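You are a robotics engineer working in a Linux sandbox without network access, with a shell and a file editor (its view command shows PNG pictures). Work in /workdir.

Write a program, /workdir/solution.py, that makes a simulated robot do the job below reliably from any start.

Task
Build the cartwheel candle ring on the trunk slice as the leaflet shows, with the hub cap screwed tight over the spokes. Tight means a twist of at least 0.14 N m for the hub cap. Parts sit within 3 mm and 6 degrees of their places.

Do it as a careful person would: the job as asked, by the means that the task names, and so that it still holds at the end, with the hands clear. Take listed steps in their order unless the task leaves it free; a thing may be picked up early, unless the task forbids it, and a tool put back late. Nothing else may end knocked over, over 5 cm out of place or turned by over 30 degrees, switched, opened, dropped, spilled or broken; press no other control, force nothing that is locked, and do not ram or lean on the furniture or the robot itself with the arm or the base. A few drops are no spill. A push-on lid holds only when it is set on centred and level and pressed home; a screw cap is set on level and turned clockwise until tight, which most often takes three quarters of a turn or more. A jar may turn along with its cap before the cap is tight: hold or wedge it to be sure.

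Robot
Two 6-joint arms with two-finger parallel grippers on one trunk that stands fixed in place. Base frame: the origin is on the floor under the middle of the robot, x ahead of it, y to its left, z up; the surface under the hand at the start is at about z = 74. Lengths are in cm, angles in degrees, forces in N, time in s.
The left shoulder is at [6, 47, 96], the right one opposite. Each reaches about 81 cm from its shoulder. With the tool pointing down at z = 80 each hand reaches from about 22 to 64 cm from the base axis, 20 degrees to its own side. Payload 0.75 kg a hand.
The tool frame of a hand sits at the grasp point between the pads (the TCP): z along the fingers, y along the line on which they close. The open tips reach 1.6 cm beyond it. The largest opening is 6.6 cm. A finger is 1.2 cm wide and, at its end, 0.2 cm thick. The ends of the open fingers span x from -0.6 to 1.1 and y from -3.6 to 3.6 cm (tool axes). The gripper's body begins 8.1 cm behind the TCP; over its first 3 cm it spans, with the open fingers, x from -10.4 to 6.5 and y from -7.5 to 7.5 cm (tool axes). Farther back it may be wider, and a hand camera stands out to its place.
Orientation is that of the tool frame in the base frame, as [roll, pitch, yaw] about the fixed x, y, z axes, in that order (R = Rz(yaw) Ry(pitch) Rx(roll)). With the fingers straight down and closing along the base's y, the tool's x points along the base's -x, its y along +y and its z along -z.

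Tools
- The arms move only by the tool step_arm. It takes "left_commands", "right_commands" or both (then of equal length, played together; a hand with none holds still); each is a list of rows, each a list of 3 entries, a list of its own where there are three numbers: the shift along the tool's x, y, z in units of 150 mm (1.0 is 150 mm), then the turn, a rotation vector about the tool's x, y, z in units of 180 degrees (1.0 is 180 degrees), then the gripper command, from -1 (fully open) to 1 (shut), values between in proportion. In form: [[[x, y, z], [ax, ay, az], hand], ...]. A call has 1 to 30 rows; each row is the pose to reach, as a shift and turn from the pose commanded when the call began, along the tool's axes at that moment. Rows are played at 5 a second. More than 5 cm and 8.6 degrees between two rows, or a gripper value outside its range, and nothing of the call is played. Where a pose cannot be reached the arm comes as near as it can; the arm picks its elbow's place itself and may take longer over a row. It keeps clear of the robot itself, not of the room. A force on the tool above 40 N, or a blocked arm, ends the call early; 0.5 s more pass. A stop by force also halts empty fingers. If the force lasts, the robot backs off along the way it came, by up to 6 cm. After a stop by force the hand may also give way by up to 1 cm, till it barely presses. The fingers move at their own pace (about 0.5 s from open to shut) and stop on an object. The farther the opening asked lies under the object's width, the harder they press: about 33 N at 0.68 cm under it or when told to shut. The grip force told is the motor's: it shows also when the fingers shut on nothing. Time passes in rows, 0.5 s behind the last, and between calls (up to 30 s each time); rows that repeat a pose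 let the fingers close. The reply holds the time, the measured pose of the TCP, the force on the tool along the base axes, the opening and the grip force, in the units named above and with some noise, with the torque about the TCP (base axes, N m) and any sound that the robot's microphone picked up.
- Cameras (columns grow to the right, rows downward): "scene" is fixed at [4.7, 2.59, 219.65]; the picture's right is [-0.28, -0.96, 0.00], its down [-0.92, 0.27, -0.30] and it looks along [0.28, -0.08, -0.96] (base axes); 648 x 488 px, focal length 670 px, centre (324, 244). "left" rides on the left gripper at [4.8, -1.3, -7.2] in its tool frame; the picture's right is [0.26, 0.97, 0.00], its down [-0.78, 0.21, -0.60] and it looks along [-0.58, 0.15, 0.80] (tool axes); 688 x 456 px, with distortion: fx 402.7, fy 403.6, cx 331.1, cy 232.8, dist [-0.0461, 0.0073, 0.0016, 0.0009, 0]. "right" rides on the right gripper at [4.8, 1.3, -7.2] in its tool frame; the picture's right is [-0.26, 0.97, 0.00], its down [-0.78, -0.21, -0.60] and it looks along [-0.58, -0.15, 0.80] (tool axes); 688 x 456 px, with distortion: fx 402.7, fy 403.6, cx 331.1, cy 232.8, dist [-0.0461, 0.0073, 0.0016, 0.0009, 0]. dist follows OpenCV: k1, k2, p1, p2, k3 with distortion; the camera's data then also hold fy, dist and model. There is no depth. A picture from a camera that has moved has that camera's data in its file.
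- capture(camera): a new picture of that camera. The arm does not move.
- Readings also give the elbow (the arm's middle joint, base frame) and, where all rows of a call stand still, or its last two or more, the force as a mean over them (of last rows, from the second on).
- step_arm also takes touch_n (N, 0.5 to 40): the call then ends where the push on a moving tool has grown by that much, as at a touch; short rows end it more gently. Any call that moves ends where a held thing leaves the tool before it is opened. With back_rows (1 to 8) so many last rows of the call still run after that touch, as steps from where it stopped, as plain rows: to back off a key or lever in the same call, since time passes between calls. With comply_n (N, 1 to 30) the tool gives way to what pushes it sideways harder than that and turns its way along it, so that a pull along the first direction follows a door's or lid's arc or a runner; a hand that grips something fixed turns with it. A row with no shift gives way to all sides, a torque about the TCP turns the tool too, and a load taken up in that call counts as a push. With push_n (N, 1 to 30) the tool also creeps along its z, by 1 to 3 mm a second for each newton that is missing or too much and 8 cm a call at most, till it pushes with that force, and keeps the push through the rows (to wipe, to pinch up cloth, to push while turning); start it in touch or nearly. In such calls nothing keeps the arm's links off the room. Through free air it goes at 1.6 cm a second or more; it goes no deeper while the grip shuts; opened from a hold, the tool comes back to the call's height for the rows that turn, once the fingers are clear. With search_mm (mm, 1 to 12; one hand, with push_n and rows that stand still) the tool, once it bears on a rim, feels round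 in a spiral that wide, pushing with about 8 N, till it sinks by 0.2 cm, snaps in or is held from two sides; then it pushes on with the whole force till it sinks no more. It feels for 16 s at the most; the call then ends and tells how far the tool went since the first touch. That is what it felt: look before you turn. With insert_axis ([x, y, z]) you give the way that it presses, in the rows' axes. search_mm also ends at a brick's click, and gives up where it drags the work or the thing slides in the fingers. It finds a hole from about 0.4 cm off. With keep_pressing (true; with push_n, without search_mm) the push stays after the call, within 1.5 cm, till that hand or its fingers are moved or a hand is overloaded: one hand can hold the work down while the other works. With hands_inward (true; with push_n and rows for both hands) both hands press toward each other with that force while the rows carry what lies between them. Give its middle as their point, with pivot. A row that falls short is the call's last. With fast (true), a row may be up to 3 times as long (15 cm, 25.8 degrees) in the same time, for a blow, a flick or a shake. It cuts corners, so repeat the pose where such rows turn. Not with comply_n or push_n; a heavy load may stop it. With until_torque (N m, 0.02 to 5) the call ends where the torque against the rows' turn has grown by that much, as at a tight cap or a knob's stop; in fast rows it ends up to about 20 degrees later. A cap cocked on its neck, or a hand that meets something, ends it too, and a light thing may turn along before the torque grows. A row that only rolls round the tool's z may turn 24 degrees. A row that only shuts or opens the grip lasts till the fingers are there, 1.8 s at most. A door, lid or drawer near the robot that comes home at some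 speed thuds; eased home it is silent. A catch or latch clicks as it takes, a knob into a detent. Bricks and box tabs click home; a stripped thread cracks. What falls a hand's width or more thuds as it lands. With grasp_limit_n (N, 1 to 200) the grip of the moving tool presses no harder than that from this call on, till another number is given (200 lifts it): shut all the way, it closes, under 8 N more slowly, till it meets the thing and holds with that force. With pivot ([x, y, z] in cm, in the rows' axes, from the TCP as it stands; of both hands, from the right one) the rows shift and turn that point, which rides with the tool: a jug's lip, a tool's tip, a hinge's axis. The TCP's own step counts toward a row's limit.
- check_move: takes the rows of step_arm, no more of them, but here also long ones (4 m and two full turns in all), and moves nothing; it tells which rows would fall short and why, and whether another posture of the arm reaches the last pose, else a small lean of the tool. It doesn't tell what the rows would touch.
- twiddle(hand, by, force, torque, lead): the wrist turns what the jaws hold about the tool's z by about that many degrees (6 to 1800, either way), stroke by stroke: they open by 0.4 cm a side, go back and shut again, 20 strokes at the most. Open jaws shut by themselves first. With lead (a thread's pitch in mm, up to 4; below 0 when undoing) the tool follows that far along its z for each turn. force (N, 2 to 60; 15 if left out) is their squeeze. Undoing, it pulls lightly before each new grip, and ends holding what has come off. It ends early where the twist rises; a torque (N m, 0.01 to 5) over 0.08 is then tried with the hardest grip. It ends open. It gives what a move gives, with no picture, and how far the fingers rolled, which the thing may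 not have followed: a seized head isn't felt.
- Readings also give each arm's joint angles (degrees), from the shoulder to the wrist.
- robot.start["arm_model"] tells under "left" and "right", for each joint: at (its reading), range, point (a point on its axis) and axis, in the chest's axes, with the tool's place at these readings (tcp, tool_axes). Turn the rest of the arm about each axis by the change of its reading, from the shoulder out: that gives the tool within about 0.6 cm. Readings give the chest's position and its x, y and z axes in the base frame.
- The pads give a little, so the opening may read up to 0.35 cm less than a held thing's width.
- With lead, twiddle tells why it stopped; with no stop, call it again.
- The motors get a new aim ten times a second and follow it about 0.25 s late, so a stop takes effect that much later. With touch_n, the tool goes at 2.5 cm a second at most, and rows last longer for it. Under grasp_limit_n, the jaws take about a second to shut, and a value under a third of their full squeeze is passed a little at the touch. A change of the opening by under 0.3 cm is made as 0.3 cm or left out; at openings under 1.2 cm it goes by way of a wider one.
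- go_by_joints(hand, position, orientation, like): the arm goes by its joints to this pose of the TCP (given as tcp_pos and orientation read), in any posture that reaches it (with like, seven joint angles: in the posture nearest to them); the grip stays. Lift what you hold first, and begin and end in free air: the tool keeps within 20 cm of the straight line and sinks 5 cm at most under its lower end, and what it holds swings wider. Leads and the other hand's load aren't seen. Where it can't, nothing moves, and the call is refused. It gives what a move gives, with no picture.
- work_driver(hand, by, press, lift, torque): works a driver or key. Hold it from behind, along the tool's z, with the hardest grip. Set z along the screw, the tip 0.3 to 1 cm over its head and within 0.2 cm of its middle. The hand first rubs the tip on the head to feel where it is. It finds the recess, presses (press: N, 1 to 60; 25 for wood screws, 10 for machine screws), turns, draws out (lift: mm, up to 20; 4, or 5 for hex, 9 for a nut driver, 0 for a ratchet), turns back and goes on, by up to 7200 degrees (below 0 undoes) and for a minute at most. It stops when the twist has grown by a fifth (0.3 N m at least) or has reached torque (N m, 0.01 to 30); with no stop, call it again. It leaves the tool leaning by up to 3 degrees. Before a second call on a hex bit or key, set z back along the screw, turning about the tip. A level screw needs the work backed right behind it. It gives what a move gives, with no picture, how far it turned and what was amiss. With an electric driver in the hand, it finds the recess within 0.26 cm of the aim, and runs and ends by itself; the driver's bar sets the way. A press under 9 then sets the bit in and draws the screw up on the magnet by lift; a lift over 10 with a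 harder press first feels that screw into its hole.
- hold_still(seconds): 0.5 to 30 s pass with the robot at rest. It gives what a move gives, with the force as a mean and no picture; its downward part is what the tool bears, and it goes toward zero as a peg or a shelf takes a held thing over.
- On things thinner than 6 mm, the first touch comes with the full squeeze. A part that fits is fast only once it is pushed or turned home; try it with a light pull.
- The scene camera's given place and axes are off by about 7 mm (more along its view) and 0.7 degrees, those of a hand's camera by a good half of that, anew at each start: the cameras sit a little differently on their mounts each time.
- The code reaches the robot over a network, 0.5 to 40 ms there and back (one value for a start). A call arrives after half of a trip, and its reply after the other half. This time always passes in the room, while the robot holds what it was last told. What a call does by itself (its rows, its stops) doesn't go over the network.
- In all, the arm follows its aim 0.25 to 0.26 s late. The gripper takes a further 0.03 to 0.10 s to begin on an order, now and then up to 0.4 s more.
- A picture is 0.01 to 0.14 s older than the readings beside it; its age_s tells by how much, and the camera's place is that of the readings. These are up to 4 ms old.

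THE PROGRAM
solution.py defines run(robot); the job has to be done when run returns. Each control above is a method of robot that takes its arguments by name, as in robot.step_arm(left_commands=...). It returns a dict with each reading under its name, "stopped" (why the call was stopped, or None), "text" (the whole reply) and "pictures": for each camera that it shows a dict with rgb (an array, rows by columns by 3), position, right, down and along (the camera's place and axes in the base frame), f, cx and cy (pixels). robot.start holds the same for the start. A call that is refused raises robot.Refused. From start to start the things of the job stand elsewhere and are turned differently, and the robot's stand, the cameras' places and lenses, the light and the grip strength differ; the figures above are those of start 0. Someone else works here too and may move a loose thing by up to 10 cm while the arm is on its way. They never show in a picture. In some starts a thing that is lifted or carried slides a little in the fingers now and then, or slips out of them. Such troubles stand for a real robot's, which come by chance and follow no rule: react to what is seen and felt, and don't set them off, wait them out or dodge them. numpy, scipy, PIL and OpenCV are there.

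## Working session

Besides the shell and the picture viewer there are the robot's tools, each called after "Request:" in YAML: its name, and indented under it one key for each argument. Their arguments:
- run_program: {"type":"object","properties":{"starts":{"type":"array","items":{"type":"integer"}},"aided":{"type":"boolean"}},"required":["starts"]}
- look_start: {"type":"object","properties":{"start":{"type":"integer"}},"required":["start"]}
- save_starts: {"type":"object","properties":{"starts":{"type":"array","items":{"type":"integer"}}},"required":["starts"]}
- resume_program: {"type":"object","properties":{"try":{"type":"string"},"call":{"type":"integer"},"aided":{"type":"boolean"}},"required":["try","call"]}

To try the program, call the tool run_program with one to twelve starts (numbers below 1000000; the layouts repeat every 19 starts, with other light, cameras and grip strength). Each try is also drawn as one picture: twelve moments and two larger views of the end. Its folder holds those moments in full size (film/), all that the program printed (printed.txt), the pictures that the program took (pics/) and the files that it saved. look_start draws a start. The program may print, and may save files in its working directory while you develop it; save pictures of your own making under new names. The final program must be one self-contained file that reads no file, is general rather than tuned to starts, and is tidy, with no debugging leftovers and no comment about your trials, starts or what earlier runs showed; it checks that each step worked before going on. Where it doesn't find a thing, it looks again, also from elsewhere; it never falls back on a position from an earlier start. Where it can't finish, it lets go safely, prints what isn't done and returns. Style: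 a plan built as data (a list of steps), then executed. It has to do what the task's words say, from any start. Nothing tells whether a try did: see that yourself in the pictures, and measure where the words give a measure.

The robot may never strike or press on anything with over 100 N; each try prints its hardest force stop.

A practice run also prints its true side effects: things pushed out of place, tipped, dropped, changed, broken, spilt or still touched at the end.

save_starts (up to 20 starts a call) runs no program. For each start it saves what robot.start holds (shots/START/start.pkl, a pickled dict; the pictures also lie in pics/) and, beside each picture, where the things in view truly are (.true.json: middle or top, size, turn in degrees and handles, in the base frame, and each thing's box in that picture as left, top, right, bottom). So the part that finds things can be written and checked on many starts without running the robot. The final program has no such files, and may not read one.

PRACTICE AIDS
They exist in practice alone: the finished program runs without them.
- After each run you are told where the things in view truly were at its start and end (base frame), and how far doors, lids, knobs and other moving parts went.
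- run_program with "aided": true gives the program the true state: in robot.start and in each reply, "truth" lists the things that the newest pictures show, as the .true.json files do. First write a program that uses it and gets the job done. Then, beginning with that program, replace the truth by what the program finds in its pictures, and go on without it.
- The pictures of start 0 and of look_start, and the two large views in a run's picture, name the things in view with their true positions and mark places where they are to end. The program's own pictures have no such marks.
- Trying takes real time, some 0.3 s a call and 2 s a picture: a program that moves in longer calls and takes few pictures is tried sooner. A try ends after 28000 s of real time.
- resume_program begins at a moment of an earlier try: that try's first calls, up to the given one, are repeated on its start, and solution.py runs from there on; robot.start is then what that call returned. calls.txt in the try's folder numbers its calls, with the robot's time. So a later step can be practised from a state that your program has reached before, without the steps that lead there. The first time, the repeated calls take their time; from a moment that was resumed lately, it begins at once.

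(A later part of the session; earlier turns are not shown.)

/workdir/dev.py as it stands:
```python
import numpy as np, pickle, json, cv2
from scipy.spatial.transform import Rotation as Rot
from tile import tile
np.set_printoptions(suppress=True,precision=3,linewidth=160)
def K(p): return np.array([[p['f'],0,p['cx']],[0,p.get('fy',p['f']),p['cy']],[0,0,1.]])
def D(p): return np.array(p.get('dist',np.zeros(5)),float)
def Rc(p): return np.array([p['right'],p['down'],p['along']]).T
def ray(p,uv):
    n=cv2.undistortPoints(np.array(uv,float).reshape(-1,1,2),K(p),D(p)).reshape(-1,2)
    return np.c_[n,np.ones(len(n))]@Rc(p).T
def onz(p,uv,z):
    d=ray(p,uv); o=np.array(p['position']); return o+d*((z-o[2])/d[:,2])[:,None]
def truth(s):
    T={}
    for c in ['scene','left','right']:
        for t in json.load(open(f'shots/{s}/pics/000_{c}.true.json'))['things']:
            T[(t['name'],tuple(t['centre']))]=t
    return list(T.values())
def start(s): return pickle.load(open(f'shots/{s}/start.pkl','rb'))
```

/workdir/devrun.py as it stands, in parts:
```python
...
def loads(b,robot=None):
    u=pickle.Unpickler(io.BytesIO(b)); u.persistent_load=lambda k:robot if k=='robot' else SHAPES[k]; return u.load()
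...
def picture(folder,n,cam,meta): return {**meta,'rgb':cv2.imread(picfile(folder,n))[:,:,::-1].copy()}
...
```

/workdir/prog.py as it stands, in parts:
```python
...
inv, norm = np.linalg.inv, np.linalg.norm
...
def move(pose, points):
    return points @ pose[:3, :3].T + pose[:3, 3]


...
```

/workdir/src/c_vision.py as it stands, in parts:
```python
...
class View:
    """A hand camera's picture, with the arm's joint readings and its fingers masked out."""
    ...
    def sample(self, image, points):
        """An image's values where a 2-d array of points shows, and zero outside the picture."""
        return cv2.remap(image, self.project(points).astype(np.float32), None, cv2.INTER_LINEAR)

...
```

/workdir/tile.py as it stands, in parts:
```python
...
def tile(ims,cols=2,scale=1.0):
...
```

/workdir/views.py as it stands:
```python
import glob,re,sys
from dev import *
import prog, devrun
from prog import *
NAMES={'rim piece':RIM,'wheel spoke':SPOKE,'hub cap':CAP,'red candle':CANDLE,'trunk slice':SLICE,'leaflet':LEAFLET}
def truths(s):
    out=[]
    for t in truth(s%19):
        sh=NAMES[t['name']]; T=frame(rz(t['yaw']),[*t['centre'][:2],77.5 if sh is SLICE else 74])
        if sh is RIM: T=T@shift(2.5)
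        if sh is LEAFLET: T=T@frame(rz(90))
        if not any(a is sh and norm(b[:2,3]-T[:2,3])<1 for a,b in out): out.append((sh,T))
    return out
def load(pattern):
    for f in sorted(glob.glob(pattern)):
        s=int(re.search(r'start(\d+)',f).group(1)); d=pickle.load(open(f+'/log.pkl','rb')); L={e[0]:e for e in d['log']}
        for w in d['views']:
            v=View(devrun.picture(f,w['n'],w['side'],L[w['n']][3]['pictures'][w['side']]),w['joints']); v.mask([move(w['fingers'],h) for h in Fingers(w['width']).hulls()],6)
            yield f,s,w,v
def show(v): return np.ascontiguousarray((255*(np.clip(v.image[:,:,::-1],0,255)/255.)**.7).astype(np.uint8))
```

```bash
cd /workdir && cat src/g_handling.py src/z_run.py; cat hooks.py build.py tr.py ov.py
```

```text
# ---------------------------------------------------------------------------- handling

SURVEYS = {'left': [(28, 12), (28, 36), (46, 42), (46, 24), (64, 40), (66, 20)],
           'right': [(28, -8), (27, -30), (30, -54), (46, -56), (44, -38), (46, -20), (64, -18), (66, -36), (64, -54)]}
# Sideways offsets, in units of a part's play, for one try at a seat after another.
DITHER = np.array([[0, 0], [0, 0], [0, 1], [0, -1], [1.5, 0], [-1.5, 0], [1, 2], [-1, -2], [-1, 2], [1, -2]])
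TIGHT = 0.22


class Builder(Planner):
    """Takes parts up, sets them down and fits them, and pulls the slice to where it is needed."""

    def pick(self, arm, part, transfer):
        _, thing, turn, grasp = transfer
        self.use(arm)
        arm.opening = grasp.opening
        yaw, _ = attitude_of(thing.pose @ frame(rz(turn)) @ grasp.pose)
        self.take_stock(arm, self.look_at(arm, thing.pose[:3, 3], 25, yaw=yaw, tilt=5))
        thing = self.identify(thing)
        over = thing.pose @ frame(rz(turn)) @ grasp.pose
        rise = thing.pose[2, 3] + thing.shape.height + 1.2 - move(over, PINCH)[2]
        self.travel(arm, self.calibration.solver(arm)(over @ shift(z=rise / over[2, 2] - 0.5)))
        self.measure_thing(arm, arm.snap(), thing)
        place = thing.pose @ frame(rz(turn))
        self.slide(arm, place @ grasp.pose)
        self.settle(arm, place @ grasp.pose, 0.12)
        self.loose.remove(thing)
        arm.grip(0.0, grasp_limit_n=part.force)
        if not self.holds(arm, part):
            raise Failure(f'the {part.shape.name} is not in the fingers')
        arm.load = Load(part.shape, inv(grasp.held), BETWEEN_FINGERS)
        self.slide(arm, shift(z=2.5) @ self.hand(arm))
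        self.look(arm)

    def identify(self, thing):
        """The present record of a thing, turned like the earlier one; fails if it lies elsewhere."""
        turns = PARTS[thing.shape].turns
        for other in self.loose:
            if other.shape is thing.shape and norm(other.pose[:2, 3] - thing.pose[:2, 3]) < 1.5:
                change = bearing(other.pose[:, 0]) - bearing(thing.pose[:, 0])
                rest = 0 if turns is ALL_ROUND else wrap(change, 360 / len(turns))
                if abs(rest) < 6:
                    other.pose = other.pose @ frame(rz(rest - change))
                    return other
        raise Failure(f'the {thing.shape.name} lies elsewhere now')

    @staticmethod
    def holds(arm, part):
        return -0.6 < arm.width - part.width < 0.45

    def settle(self, arm, goal, tolerance, tries=3):
        """Repeats a move till the readings agree with it."""
        for _ in range(tries):
            gap = untwist(inv(goal) @ self.hand(arm))
            if norm(gap[:3]) < tolerance and norm(gap[3:]) < tolerance / 8:
                return
            self.slide(arm, goal)

    def release(self, arm, width):
        """Eases the arm, opens the fingers and draws them off along their own length."""
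        self.drive(arm, [arm.joints])
        arm.load = None
        arm.grip(min(width + 1.0, OPEN))
        self.slide(arm, shift(z=1) @ self.hand(arm) @ shift(z=-4.5), pace=1.5)

    def set_down(self, arm, part, spots):
        """Stands the held part on the first of some spots that proves to be free and in reach."""
        for spot in spots:
            hold = self.best_hold(arm, part, {0: spot}, inv(arm.load.pose), part.width + 1)
            thing = Thing(part.shape, spot @ frame(rz(hold[2])) if hold else spot)
            if not hold or any(other.gap(thing.outline()) < 1.5 for other in self.loose):
                continue
            self.travel(arm, self.calibration.solver(arm)(shift(z=CANDLE.height + 2) @ thing.pose @ inv(arm.load.pose)))
            self.look(arm)
            for height in (0.8, -0.3):
                self.slide(arm, shift(z=height) @ thing.pose @ inv(arm.load.pose), pace=height + 0.8)
            self.loose.append(thing)
            self.release(arm, part.width)
            return self.take_stock(arm, self.look_at(arm, spot[:3, 3], 26))
        raise Failure(f'there is no spot for the {part.shape.name}')

    def move_to(self, part, things, spots):
        """Moves one of some things to one of some spots, with whichever arm can; tells whether one could."""
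        for side in sorted(self.arms, key=lambda side: side != part.side):
            arm = self.arms[side]
            transfer = self.best_transfer(arm, part, things, lambda tool: self.best_hold(
                arm, part, dict(enumerate(spots[:200 // len(part.turns)])), tool, part.width + 1))
            if transfer:
                self.pick(arm, part, transfer)
                self.set_down(arm, part, spots)
                return True
        return False

    def take_for_seat(self, part, things, dearest=np.inf):
        """Picks up one of some things in such a way that it can go into a seat; tells whether it could."""
        arm = self.arms[part.side]
        transfer = self.best_transfer(arm, part, things, lambda tool: self.best_seat(arm, part, tool))
        if transfer and transfer.cost < dearest:
            self.pick(arm, part, transfer)
            return True
        return False

    def move_aside(self, things, lane=()):
        return any(self.move_to(PARTS[thing.shape], [thing], self.free_spots(PARTS[thing.shape], thing, lane))
                   for thing in sorted(things, key=lambda thing: -thing.shape.height))

    def pull_slice(self, part):
        """Pulls the slice nearer to a part's arm, or first uses up or moves what lies in the way."""
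        arm, goal = self.best_pull(part)
        blockers, lane = self.in_the_way(goal), self.lane(goal)
        if blockers:
            if self.take_for_seat(part, [thing for thing in blockers if thing.shape is part.shape], dearest=6) \
                    or self.move_aside(blockers, lane) \
                    or self.move_aside(self.hindrances(PARTS[blockers[0].shape], blockers[:1]), lane):
                return
            raise Failure(f'a {blockers[0].shape.name} cannot be moved out of the way')
        grasp = self.stud_hold(arm, goal)
        self.use(arm)
        arm.opening = grasp.opening
        self.travel(arm, self.calibration.solver(arm)(self.wheel @ grasp.pose @ shift(z=-5)))
        before = self.wheel[:2, 3]
        if not self.measure_wheel(arm, arm.snap()) or norm(self.wheel[:2, 3] - before) > 1:
            self.check_wheel(arm)
            raise Failure('the slice has been moved')
        self.slide(arm, self.wheel @ grasp.pose)
        self.settle(arm, self.wheel @ grasp.pose, 0.1)
        arm.grip(0.0, grasp_limit_n=200)
        start, target = self.hand(arm), shift(*goal - self.wheel[:2, 3]) @ self.wheel @ grasp.pose
        try:
            self.slide(arm, target)
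            short = (target - self.hand(arm))[:2, 3]
            if norm(short) > 0.7:
                self.slide(arm, shift(*short) @ target)
        finally:
            self.calibration.unsettle(0.6, 4, shift(*(self.hand(arm) - start)[:2, 3]) @ self.wheel)
        self.release(arm, 1.4)
        self.check_wheel(arm)

    def seat_gap(self, arm, seat):
        """How the held part lies off its seat, as a twist in the seat's frame."""
        return untwist(inv(self.wheel @ seat) @ self.hand(arm) @ arm.load.pose)

    def inspect(self, arm, part):
        if not self.holds(arm, part):
            raise Failure(f'the {part.shape.name} has slipped out')
        if not self.measure_wheel(arm, self.look(arm)):
            raise Failure('the slice has been moved')

    def insert(self, arm, part, seat):
        """Lowers the held part into a seat; where it lands on the edge, it is lifted and aimed anew."""
        def tool(x=0.0, y=0.0, z=0.0):
            return self.wheel @ seat @ shift(x, y, z) @ inv(arm.load.pose)

        self.travel(arm, self.calibration.solver(arm)(tool(z=part.entry + 1.5)))
        self.inspect(arm, part)
        for offset in DITHER * part.play:
            self.slide(arm, tool(*offset, part.entry + 0.5))
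            self.inspect(arm, part)
            self.settle(arm, tool(*offset, part.entry + 0.35), 0.1, 2)
            self.slide(arm, tool(*offset, part.entry - 0.55), pace=0.3)
            if self.seat_gap(arm, seat)[2] < part.entry - 0.25:
                self.slide(arm, tool(*self.seat_gap(arm, seat)[:2], -0.4), pace=0.5)
                self.inspect(arm, part)
                if self.seat_gap(arm, seat)[2] < 0.2 or part is HUB_CAP:
                    return
        raise Failure(f'the {part.shape.name} does not go into its seat')

    def screw(self, arm, part, seat):
        for _ in range(3):
            reply = self.robot.twiddle(hand=arm.side, by=720, force=20, torque=TIGHT, lead=1.5)
            arm.read(reply)
            arm.aim = arm.joints
            print(reply['text'])
            break
        arm.opening = arm.width

    def is_seated(self, arm, view, part, seat):
        """Whether a view shows a part in a seat."""
        expected = inv(self.calibration.camera(arm, view.joints)) @ self.wheel
        others = [(shape, expected @ pose) for shape, pose in Wheel(self.seated.values()).pieces if pose is not seat]
        fit = view.fit(part.shape, expected @ seat, spread(0.1, 0.2, 1.5, 1), others)
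        gap = untwist(inv(expected @ seat) @ fit.pose)
        return fit.score > LEAST_CLOSE_FIT and norm(gap[:3]) < 0.25 and np.degrees(norm(gap[3:5])) < 4

    def make_handy(self, part, things):
        """Moves a thing to where it can be taken with a grasp that suits a seat; tells whether it could."""
        arm = self.arms[part.side]
        grasp = next((grasp for grasp in part.grasps if self.best_seat(arm, part, grasp.held)), None)
        if not grasp:
            return False
        spots = (spot for spot in self.free_spots(part, things[0] if len(things) == 1 else None)
                 if self.best_hold(arm, part, {0: spot}, grasp.held, grasp.opening))
        return self.move_to(part, things, list(itertools.islice(spots, 100)))

    def fetch(self, arm, part):
        """Takes up a part so that it can go into a seat, or else does one thing to that end."""
        things = [thing for thing in self.loose if thing.shape is part.shape]
        if not things:
            self.survey(arm, SURVEYS[arm.side], turn=40)
        elif self.beyond_reach(part) > 0:
            if not (part is RIMS and len(things) > 1 and self.take_for_seat(part, things, dearest=6)):
                self.pull_slice(part)
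        elif not (self.take_for_seat(part, things) or self.make_handy(part, things)
                  or self.move_aside(self.hindrances(part, things))):
            self.pull_slice(part)

    def advance(self, part):
        """Does the next thing toward having one more part of a kind in its seat."""
        arm = next((arm for arm in self.arms.values() if arm.load), self.arms[part.side])
        if not arm.load:
            return self.fetch(arm, part)
        hold = arm.load.shape is part.shape and self.best_seat(arm, part, inv(arm.load.pose))
        if not hold:
            return self.set_down(arm, PARTS[arm.load.shape], self.free_spots(PARTS[arm.load.shape]))
        _, index, turn = hold
        seat = part.seats[index] @ frame(rz(turn))
        self.insert(arm, part, seat)
        if part is HUB_CAP:
            self.screw(arm, part, seat)
        self.release(arm, part.width)
        self.seated[part.shape, index] = part.shape, seat
        self.is_seated(arm, self.check_wheel(arm), part, seat)

    def recover(self):
        """Brings the working hand up clear after a failure, with its part if it still holds it."""
        arm = self.active
        if arm.load and not self.holds(arm, PARTS[arm.load.shape]):
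            arm.load = None
        if not arm.load:
            arm.grip(min(max(arm.width + 1, 3), OPEN))
        if self.hand(arm)[2, 3] < self.table + 14:
            self.slide(arm, shift(z=3) @ self.hand(arm) @ shift(z=-2))

    # The steps of the plan

    def prepare(self):
        for side in ('right', 'left'):
            self.arms[side].jump(self.arms[side].inverse(self.parking(self.arms[side])))
        self.find_wheel(self.arms['left'])
        for side in ('left', 'right'):
            self.calibrate(self.arms[side])

    def find_parts(self):
        for side in ('right', 'left'):
            self.survey(self.arms[side], SURVEYS[side])

    def fit(self, part):
        count = len(self.seated)
        for _ in range(16):
            try:
                self.advance(part)
            except Failure as failure:
                print(f'trying again: {failure}')
                self.recover()
            if len(self.seated) > count:
                return
        raise Failure(f'a {part.shape.name} could not be fitted')

    def finish(self):
        self.check_wheel(self.active)
        self.park(self.active)


# ---------------------------------------------------------------------------- the plan

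Step = namedtuple('Step', 'title action arguments')

PLAN = ([Step('find the trunk slice', Builder.prepare, ()), Step('find the parts', Builder.find_parts, ())]
        + [Step(f'{part.shape.name} {k + 1}', Builder.fit, (part,))
           for part in (RIMS, SPOKES, HUB_CAP, CANDLES) for k in range(len(part.seats))]
        + [Step('check the wheel', Builder.finish, ())])


def execute(builder, plan):
    for index, step in enumerate(plan):
        try:
            step.action(builder, *step.arguments)
        except Failure as failure:
            print(f'stopped: {failure}; not done:', ', '.join(step.title for step in plan[index:]))
            return
    print('the candle ring is built')


def run(robot):
    execute(Builder(robot), PLAN)
import prog, devrun, pickle, numpy as np
from prog import *
def wrap_method(cls,name,after=None,before=None):
    f=getattr(cls,name)
    def g(self,*a,**k):
        if before: before(self,*a,**k)
        r=f(self,*a,**k)
        if after: after(self,r,*a,**k)
        return r
    setattr(cls,name,g)
def tw(t): return '(%.2f %.2f %.2f|%.1f %.1f %.1f)'%(*t[:3],*np.degrees(t[3:]))
def install(R):
    S=dict(views=[],fits=[],checks={},trace=[],gaps=[])
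    def log(*a): S['trace'].append('[%d] '%R.n+' '.join(map(str,a)))
    def stock(b,arm,view,*a,**k): S['views'].append(dict(n=R.n,side=arm.side,joints=view.joints,camera=b.calibration.camera(arm,view.joints),fingers=arm.fingers,width=arm.width,table=b.table,wheel=b.wheel))
    wrap_method(Bench,'take_stock',before=stock)
    def fit(v,r,shape,guess,scope,others=()): S['fits'].append((R.n,devrun.dumps((shape,guess,scope,list(others),tuple(r)))))
    S['masks']={}
    wrap_method(View,'fit',after=fit,before=lambda v,*a:S['masks'].__setitem__(R.n,cv2.imencode('.png',v.open)[1]))
    wrap_method(Bench,'calibrate',after=lambda b,r,arm:log('cal',arm.side,b.calibration.state[b.calibration.BLOCKS[arm.side]:][:6],'wheel',b.calibration.state[48:]))
    wrap_method(Bench,'find_wheel',before=lambda b,arm:log('find wheel'))
    wrap_method(Bench,'survey',after=lambda b,r,*a,**k:log('survey',''.join(sorted(t.shape.name[0] for t in b.loose)),b.extent.ravel().round(0)))
    wrap_method(Arm,'jump',before=lambda a,q:R.n>2 and log('JUMP',a.side,a.joints,q))
    def pick(b,arm,part,t): g=t.grasp; log('pick',part.shape.name,arm.side,t.thing.pose[:2,3].round(0),'tilt %.0f cost %.1f open %.1f'%(np.degrees(np.arctan2(g.held[2,0],-g.held[2,2])),t.cost,g.opening),'' if np.allclose(g.pose,g.held) else 'skew')
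    wrap_method(Builder,'pick',before=pick)
    def ml0(b,arm,view): b._old=arm.load.pose; S['k']=len(S['fits'])
    def ml(b,r,arm,view):
        fs=[devrun.loads(f[1])[4] for f in S['fits'][S['k']:]]; f=max(fs,key=lambda f:f[3]); d=untwist(inv(b._old)@arm.load.pose)
        if norm(d[:3])>.04 or norm(d[3:])>.007: log('  load','w %.2f'%arm.width,tw(d),'score %.2f/%.0f'%f[2:])
    wrap_method(Bench,'measure_load',before=ml0,after=ml)
    def mw0(b,arm,view): b._oldw=inv(b.hand(arm))@b.wheel; S['k']=len(S['fits'])
    def mw(b,r,arm,view):
        if S['k']==len(S['fits']): return log('  wheel by colour',r)
        f=devrun.loads(S['fits'][-1][1])[4]; d=untwist(inv(b._oldw)@inv(b.hand(arm))@b.wheel)
        if b.loose and (not r or norm(d[:3])>.12 or f[2]<.45): log('  wheel',r,tw(d),'score %.2f/%.0f'%f[2:])
    wrap_method(Bench,'measure_wheel',before=mw0,after=mw)
    def gap(b,r,arm,seat):
        if not S['gaps'] or S['gaps'][-1][0]!=R.n or abs(S['gaps'][-1][2]-r).max()>1e-6: log('    gap',tw(r),'F',np.array(arm.reply[arm.side+'_contact_force']).round(0))
        S['gaps'].append((R.n,arm.load.shape.name,r))
    wrap_method(Builder,'seat_gap',after=gap)
    wrap_method(Builder,'set_down',after=lambda b,r,arm,part,spots:log('set down'))
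    wrap_method(Builder,'insert',before=lambda b,arm,part,seat:log(' insert at %.0f'%norm((b.wheel@seat)[:2,3]-arm.shoulder[:2])))
    def seated(b,r,arm,view,part,seat):
        f=devrun.loads(S['fits'][-1][1]); log(' seated',r,tw(untwist(inv(f[1])@f[4][0])),'score %.2f/%.0f'%f[4][2:])
    wrap_method(Builder,'is_seated',after=seated)
    wrap_method(Planner,'best_pull',after=lambda b,r,part:log('pull',r[0].side,b.wheel[:2,3],'->',r[1],'blockers',len(b.in_the_way(r[1]))))
    wrap_method(Bench,'check_wheel',after=lambda b,r,*a:log('wheel at',b.calibration.state[48:]))
    def check(b,part): b.__dict__.pop('_old',0); S['checks'][R.n]=devrun.dumps(b); log('checkpoint',part.shape.name,len(b.seated),'t %.0f'%R.t)
    wrap_method(Builder,'advance',before=lambda b,part:not any(a.load for a in b.arms.values()) and check(b,part))
    wrap_method(Builder,'recover',before=lambda b:log('RECOVER',repr(sys.exc_info()[1])))
    def settle(b,r,arm,goal,*a): log('    settled',tw(untwist(inv(goal)@b.hand(arm))))
    wrap_method(Builder,'settle',after=settle)
    return S
import sys
def resume(R,folder,n,args):
    b=devrun.loads(pickle.load(open('/workdir/runs/'+folder+'/log.pkl','rb'))['checks'][n],R)
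    for a in b.arms.values(): a.__dict__.setdefault('load',None)
    plan=PLAN[2+len(b.seated):]
    execute(b,plan[:int(args[0])] if args else plan)
import glob,sys
code=''.join(open(f).read() for f in sorted(glob.glob('/workdir/src/[a-z]_*.py'))).rstrip()+'\n'
open('/workdir/prog.py','w').write(code)
if len(sys.argv)>1 and sys.argv[1]=='final': open('/workdir/solution.py','w').write(code)
elif len(sys.argv)>1:
    open('/workdir/solution.py','w').write("import sys\nsys.path.insert(0,'/workdir')\nimport devrun\ndef run(robot):\n    devrun.run(robot,%r)\n"%(sys.argv[1:],))
import pickle,sys,glob,re
for f in sorted(glob.glob('/workdir/runs/'+sys.argv[1]+'*')):
    d=pickle.load(open(f+'/log.pkl','rb')); a,b=(map(int,sys.argv[3:5]) if len(sys.argv)>4 else (0,1e9)); print('==',f.split('/')[-1])
    for l in d['trace']:
        if a<=int(l[1:l.index(']')])<=b and re.search(sys.argv[2] if len(sys.argv)>2 else '',l): print(l)
"""ov.py RUN n1 n2 ...: overlays of the fits made on the pictures of those calls"""
from views import *
f=glob.glob('runs/'+sys.argv[1]+'*')[0]; d=pickle.load(open(f+'/log.pkl','rb')); L={e[0]:e for e in d['log']}; ims=[]
for n in map(int,sys.argv[2:]):
    side=L[n][2]['camera']; v=View(devrun.picture(f,n,side,L[n][3]['pictures'][side]),None); v.open=cv2.imdecode(d['masks'][n],0) if n in d.get('masks',{}) else v.open; im=show(v); best={}
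    for k,b in d['fits']:
        if k==n:
            sh,g,sc,ot,r=devrun.loads(b); key=(type(sh).__name__,tuple(g[:3,3].round(0)))
            if key not in best or r[3]>best[key][3][3]: best[key]=(sh,g,ot,r)
    y=16
    for sh,g,ot,r in best.values():
        col=(255,0,255) if r[2]>.3 else (0,255,255); m=v.open
        if len(best)>1 and not isinstance(sh,Wheel): v.open=np.ones_like(m); col=(255,255,0)
        for p in v.project(move(r[0],v.visible_edges(sh,r[0],ot)[:,:3])): cv2.circle(im,tuple(map(int,p.round())),1,col,-1)
        cv2.putText(im,'%d %s %.2f/%.0f'%(n,type(sh).__name__,r[2],r[3]),(4,y),0,.5,(255,255,255),1); y+=16; v.open=m
    ims.append(im)
cv2.imwrite('tmp/a.png',tile(ims,min(len(ims),2 if len(ims)<5 else 3),1 if len(ims)<5 else .8))
```

```bash
cd /workdir && ls runs | tail -8; python3 tr.py 014 "" 148 275 | cut -c1-130 | head -120; python3 ov.py 014 162 164 209 211
```

```text
010_start186
010_start22
010_start225
010_start64
011_start2
012_start2
013_start2
014_start2
== 014_start2
[150] wheel at [ 38.01   6.54  77.55 -61.19]
[150]  seated True (-0.06 0.00 0.02|0.1 0.2 -0.0) score 0.49/47
[150] checkpoint spoke 3 t 187
[150] pull right [38.01  6.54] -> [36.01  2.54] blockers 1
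[150] pick spoke right [ 40. -13.] tilt 0 cost 1.4 open 3.0 
[159]     settled (-0.06 -0.07 0.11|0.0 -0.1 -0.0)
[162]   load w 1.08 (-0.08 0.05 0.16|-0.4 0.4 0.1) score 0.48/34
[162]  insert at 56
[164]   load w 1.08 (-0.15 -0.00 0.53|-0.1 -4.8 0.1) score 0.55/40
[164]   wheel True (0.03 0.06 0.01|0.0 -0.1 0.0) score 0.40/83
[166]   load w 1.08 (-0.08 -0.01 0.03|0.1 -3.0 -0.1) score 0.54/42
[166]   wheel True (-0.04 0.02 0.00|-0.0 -0.0 0.0) score 0.38/69
[168]     settled (0.08 0.03 0.03|-0.1 0.5 -0.1)
[169]     gap (-0.09 0.05 0.79|0.1 0.5 0.1) F [-1. -1.  9.]
[171]   load w 1.08 (0.20 -0.01 0.21|0.0 -2.5 -0.3) score 0.59/42
[171]   wheel True (-0.00 0.01 -0.02|-0.0 -0.0 -0.0) score 0.37/50
[171]     gap (0.19 0.05 0.96|0.1 -2.5 -0.2) F [-2. -4. 23.]
[173]   load w 1.08 (0.08 0.00 0.37|0.0 -5.4 -0.0) score 0.63/45
[173]   wheel True (0.00 -0.01 0.02|-0.0 -0.0 0.0) score 0.33/47
[174]     settled (0.04 0.06 0.04|-0.2 -0.5 -0.1)
[175]     gap (-0.03 0.06 0.69|0.1 -0.4 0.0) F [ -9. -13.   8.]
[177]   load w 1.08 (-0.30 -0.03 -0.32|-0.4 1.3 1.0) score 0.51/37
[177]   wheel True (0.02 -0.04 0.01|0.0 0.1 -0.0) score 0.33/40
[177]     gap (-0.11 0.01 0.36|-0.3 0.5 1.0) F [ 3.  3. 20.]
[179]   load w 1.08 (0.29 -0.02 0.09|-0.1 -6.5 -0.2) score 0.48/36
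[179]   wheel True (-0.02 -0.05 -0.02|-0.0 0.1 -0.0) score 0.32/41
[181]     settled (1.73 -0.02 0.77|-0.1 0.0 -0.1)
[182]     gap (-1.58 0.06 0.38|0.0 -0.7 -0.2) F [1. 1. 4.]
[184]   load w 1.08 (-0.27 0.01 -0.12|-0.2 -2.3 0.3) score 0.56/42
[184]   wheel False (0.00 0.01 0.00|0.0 -0.0 0.0) score 0.05/5
[184] RECOVER Failure('the slice has been moved')
[185]  insert at 59
[187]   load w 1.08 (0.16 0.03 -0.14|0.4 3.2 -1.0) score 0.69/50
[187]   wheel True (0.85 -1.52 0.06|0.0 0.0 -0.4) score 0.48/61
[190]     settled (0.02 0.07 0.02|0.0 0.1 0.1)
[191]     gap (0.05 0.02 0.42|0.1 0.1 0.0) F [0. 1. 4.]
[193]   load w 1.08 (0.06 -0.00 -0.05|0.1 0.4 0.1) score 0.66/48
[193]   wheel True (-0.00 0.06 -0.02|0.0 0.0 0.1) score 0.44/22
[193]     gap (-0.00 0.12 -0.00|0.2 0.8 0.3) F [-12. -15.  10.]
[198]   wheel True (-0.01 0.12 -0.06|0.0 0.0 0.1) score 0.45/255
[198] wheel at [ 37.27   5.14  77.45 -61.44]
[198]  seated True (-0.04 0.02 -0.05|-0.7 -0.1 0.2) score 0.67/59
[198] checkpoint spoke 4 t 254
[198] pull right [37.27  5.14] -> [36.27  0.14] blockers 1
[198] pick spoke right [ 53. -14.] tilt 0 cost 1.7 open 3.0 
[206]     settled (0.17 0.11 0.16|-0.2 -0.1 -0.1)
[209]   load w 1.08 (0.13 0.04 0.19|-0.5 0.2 -0.3) score 0.61/45
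[209]  insert at 54
[211]   load w 1.08 (-0.12 -0.01 0.58|0.1 0.7 0.1) score 0.58/44
[211]   wheel True (0.01 -0.02 0.05|0.0 -0.0 0.1) score 0.36/85
[213]   load w 1.08 (-0.02 -0.00 0.02|0.0 0.7 -0.1) score 0.61/47
[213]   wheel True (-0.00 -0.01 -0.01|0.0 0.0 0.0) score 0.36/64
[215]     settled (-0.04 -0.02 -0.03|-0.1 -0.4 -0.0)
[216]     gap (0.28 0.02 1.13|-0.0 -0.7 0.0) F [-6. -9.  5.]
[218]   load w 1.08 (0.12 0.00 0.21|-0.1 -7.3 0.2) score 0.63/48
[218]   wheel True (-0.02 -0.00 0.01|0.0 0.0 0.0) score 0.37/63
[220]     settled (0.08 0.05 0.22|-0.1 0.0 -0.0)
[221]     gap (-0.01 0.07 0.79|0.2 0.0 -0.1) F [-10. -16.   5.]
[223]   load w 1.08 (0.10 0.00 0.07|-0.0 -5.2 0.0) score 0.54/42
[223]   wheel True (0.01 0.03 0.03|-0.0 -0.0 -0.1) score 0.35/45
[223]     gap (0.09 0.08 0.81|0.1 -5.3 -0.0) F [-3. -5. 20.]
[225]   load w 1.08 (-0.14 -0.00 0.04|-0.1 0.9 0.0) score 0.59/45
[225]   wheel True (0.01 -0.05 -0.00|-0.0 -0.0 -0.0) score 0.32/53
[226]     settled (0.03 0.04 0.01|-0.2 0.3 -0.1)
[227]     gap (-0.02 0.07 0.56|0.2 0.2 0.0) F [-1. -1.  7.]
[229]   load w 1.08 (-0.11 0.00 -0.38|4.5 0.5 -0.1) score 0.60/48
[229]   wheel True (-0.01 0.03 -0.00|0.0 -0.0 0.0) score 0.34/42
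[229]     gap (-0.14 0.08 0.18|4.7 0.5 -0.2) F [ -9. -15.  19.]
[234] wheel at [ 37.27   5.16  77.47 -61.39]
[234]  seated True (0.02 0.02 -0.06|0.5 -0.1 -0.1) score 0.53/42
[234] checkpoint spoke 5 t 299
[234] pull right [37.27  5.16] -> [36.27  0.16] blockers 0
[236]   wheel True (0.05 -0.05 0.02|0.0 -0.0 0.1) score 0.41/171
[240]     settled (0.03 0.08 0.08|-0.1 -0.0 0.2)
[248]   wheel True (-0.07 0.06 -0.04|-0.0 0.0 1.2) score 0.42/278
[248] wheel at [ 35.47   0.63  77.45 -60.15]
[248] checkpoint spoke 5 t 318
[248] pick spoke right [ 41. -23.] tilt 0 cost 2.1 open 3.0 
[254]     settled (-0.07 -0.06 -0.06|0.1 0.2 0.3)
[257]   load w 1.08 (-0.06 0.06 0.06|-0.7 0.3 0.3) score 0.63/43
[257]  insert at 53
[259]   load w 1.08 (-0.27 0.00 0.54|0.5 -0.9 -0.0) score 0.55/39
[259]   wheel True (0.07 0.00 0.05|0.0 -0.0 -0.1) score 0.33/69
[261]   load w 1.08 (0.12 -0.00 0.10|-0.4 1.6 -0.2) score 0.61/43
[261]   wheel True (-0.02 0.02 0.01|-0.0 0.0 -0.0) score 0.32/62
[263]     settled (-0.17 0.06 -0.26|-0.2 0.1 0.2)
[264]     gap (0.17 0.06 1.15|0.5 -0.1 0.0) F [-0. -2. 11.]
[266]   load w 1.08 (0.20 -0.02 0.12|0.3 -10.3 -0.2) score 0.57/44
[266]   wheel True (-0.02 -0.03 -0.01|-0.0 0.0 -0.0) score 0.38/61
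[268]     settled (-0.21 0.06 -0.12|-0.2 -0.2 0.1)
[269]     gap (-0.05 0.01 0.67|0.1 -0.1 0.2) F [2. 3. 6.]
[271]   load w 1.08 (-0.20 -0.01 0.28|-0.1 6.6 -0.3) score 0.59/46
[271]   wheel True (0.02 -0.01 -0.01|0.0 0.0 -0.1) score 0.33/44
[271]     gap (-0.19 0.07 0.82|0.1 6.5 -0.3) F [ -8. -15.  18.]
[273]   load w 1.08 (-0.16 0.00 -0.03|0.0 -4.4 -0.0) score 0.62/48
[273]   wheel True (-0.01 -0.04 0.00|-0.0 -0.0 -0.0) score 0.33/56
[275]     settled (0.22 -0.05 0.35|0.5 0.4 -0.3)
```

View /workdir/tmp/a.png

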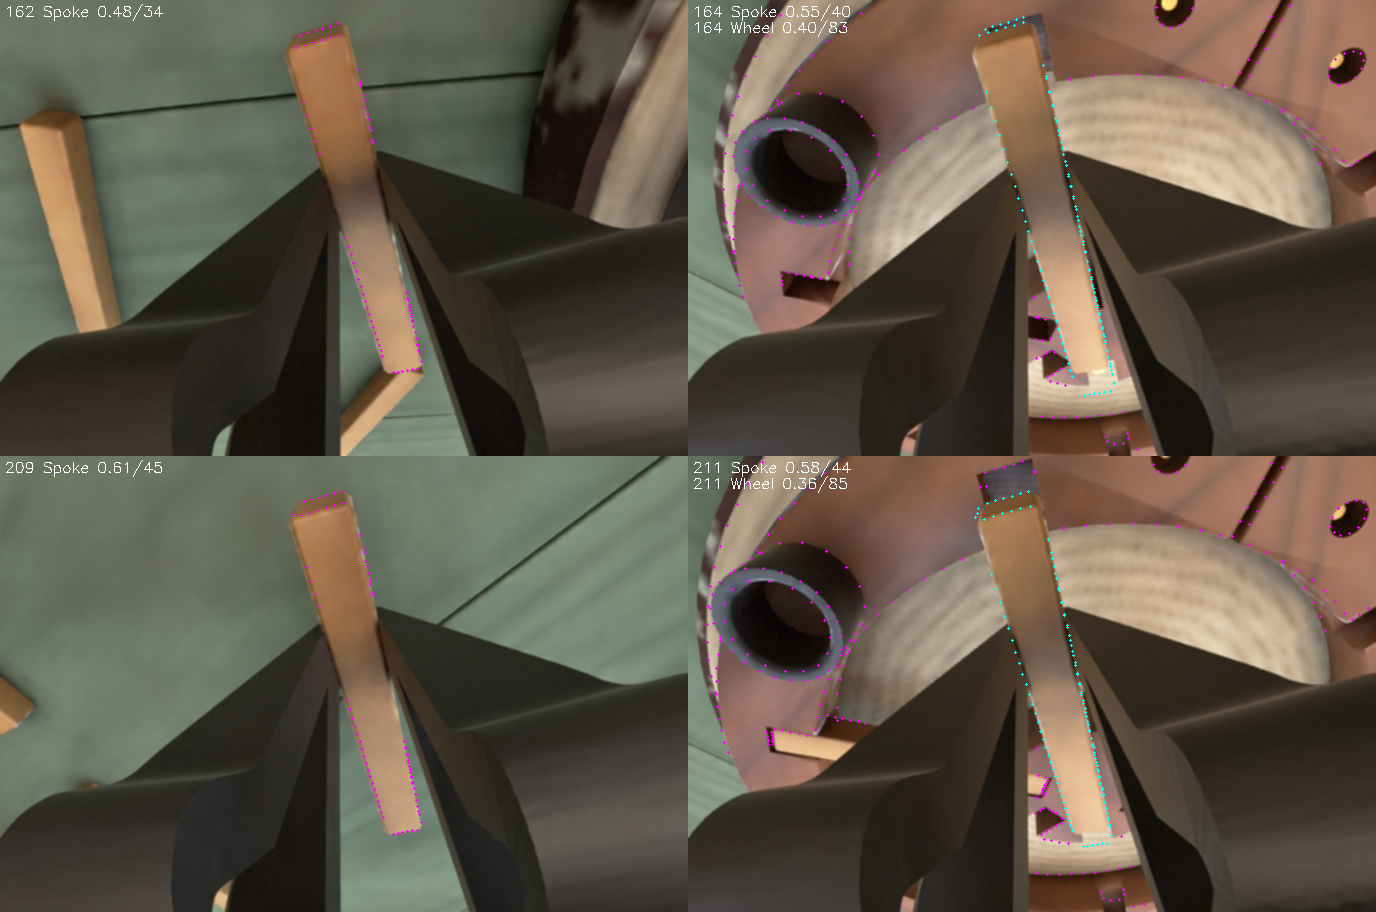

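```bash
cd /workdir && cat views.py | head -30; cat > tint.py <<'EOF'
from views import *
f=glob.glob('runs/'+sys.argv[1]+'*')[0]; d=pickle.load(open(f+'/log.pkl','rb')); L={e[0]:e for e in d['log']}; ims=[]
ref=None
for n in map(int,sys.argv[2:]):
    side=L[n][2]['camera']; v=View(devrun.picture(f,n,side,L[n][3]['pictures'][side]),None)
    logs=np.log(v.image+6); ch=np.dstack([logs[...,0]-logs[...,1],logs[...,2]-logs[...,1]])
    if ref is None:
        r=[devrun.loads(b) for k,b in d['fits'] if k==n][0][4]
        pts=move(r[0],np.array([[x,0,1.2] for x in np.linspace(-4.5,4.5,10)])); s=v.sample(ch,pts[None])[0]; print(s.round(2).T); ref=np.median(s,0)
    own=np.exp(-0.5*(norm(ch-ref,axis=2)/0.1)**2)
    ims+= [show(v)[:,170:520],np.dstack([np.uint8(own*255)]*3)[:,170:520]]
cv2.imwrite('tmp/a.png',tile([np.ascontiguousarray(i) for i in ims],4,1))
EOF
python3 tint.py 014 162 164 171 229
```

```text
import glob,re,sys
from dev import *
import prog, devrun
from prog import *
NAMES={'rim piece':RIM,'wheel spoke':SPOKE,'hub cap':CAP,'red candle':CANDLE,'trunk slice':SLICE,'leaflet':LEAFLET}
def truths(s):
    out=[]
    for t in truth(s%19):
        sh=NAMES[t['name']]; T=frame(rz(t['yaw']),[*t['centre'][:2],77.5 if sh is SLICE else 74])
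        if sh is RIM: T=T@shift(2.5)
        if sh is LEAFLET: T=T@frame(rz(90))
        if not any(a is sh and norm(b[:2,3]-T[:2,3])<1 for a,b in out): out.append((sh,T))
    return out
def load(pattern):
    for f in sorted(glob.glob(pattern)):
        s=int(re.search(r'start(\d+)',f).group(1)); d=pickle.load(open(f+'/log.pkl','rb')); L={e[0]:e for e in d['log']}
        for w in d['views']:
            v=View(devrun.picture(f,w['n'],w['side'],L[w['n']][3]['pictures'][w['side']]),w['joints']); v.mask([move(w['fingers'],h) for h in Fingers(w['width']).hulls()],6)
            yield f,s,w,v
def show(v): return np.ascontiguousarray((255*(np.clip(v.image[:,:,::-1],0,255)/255.)**.7).astype(np.uint8))
[[ 0.49  0.5   0.43  0.27  0.27  0.28  0.31  0.3   0.3   0.29]
 [-0.55 -0.58 -0.51 -0.25 -0.26 -0.29 -0.38 -0.37 -0.4  -0.4 ]]
```

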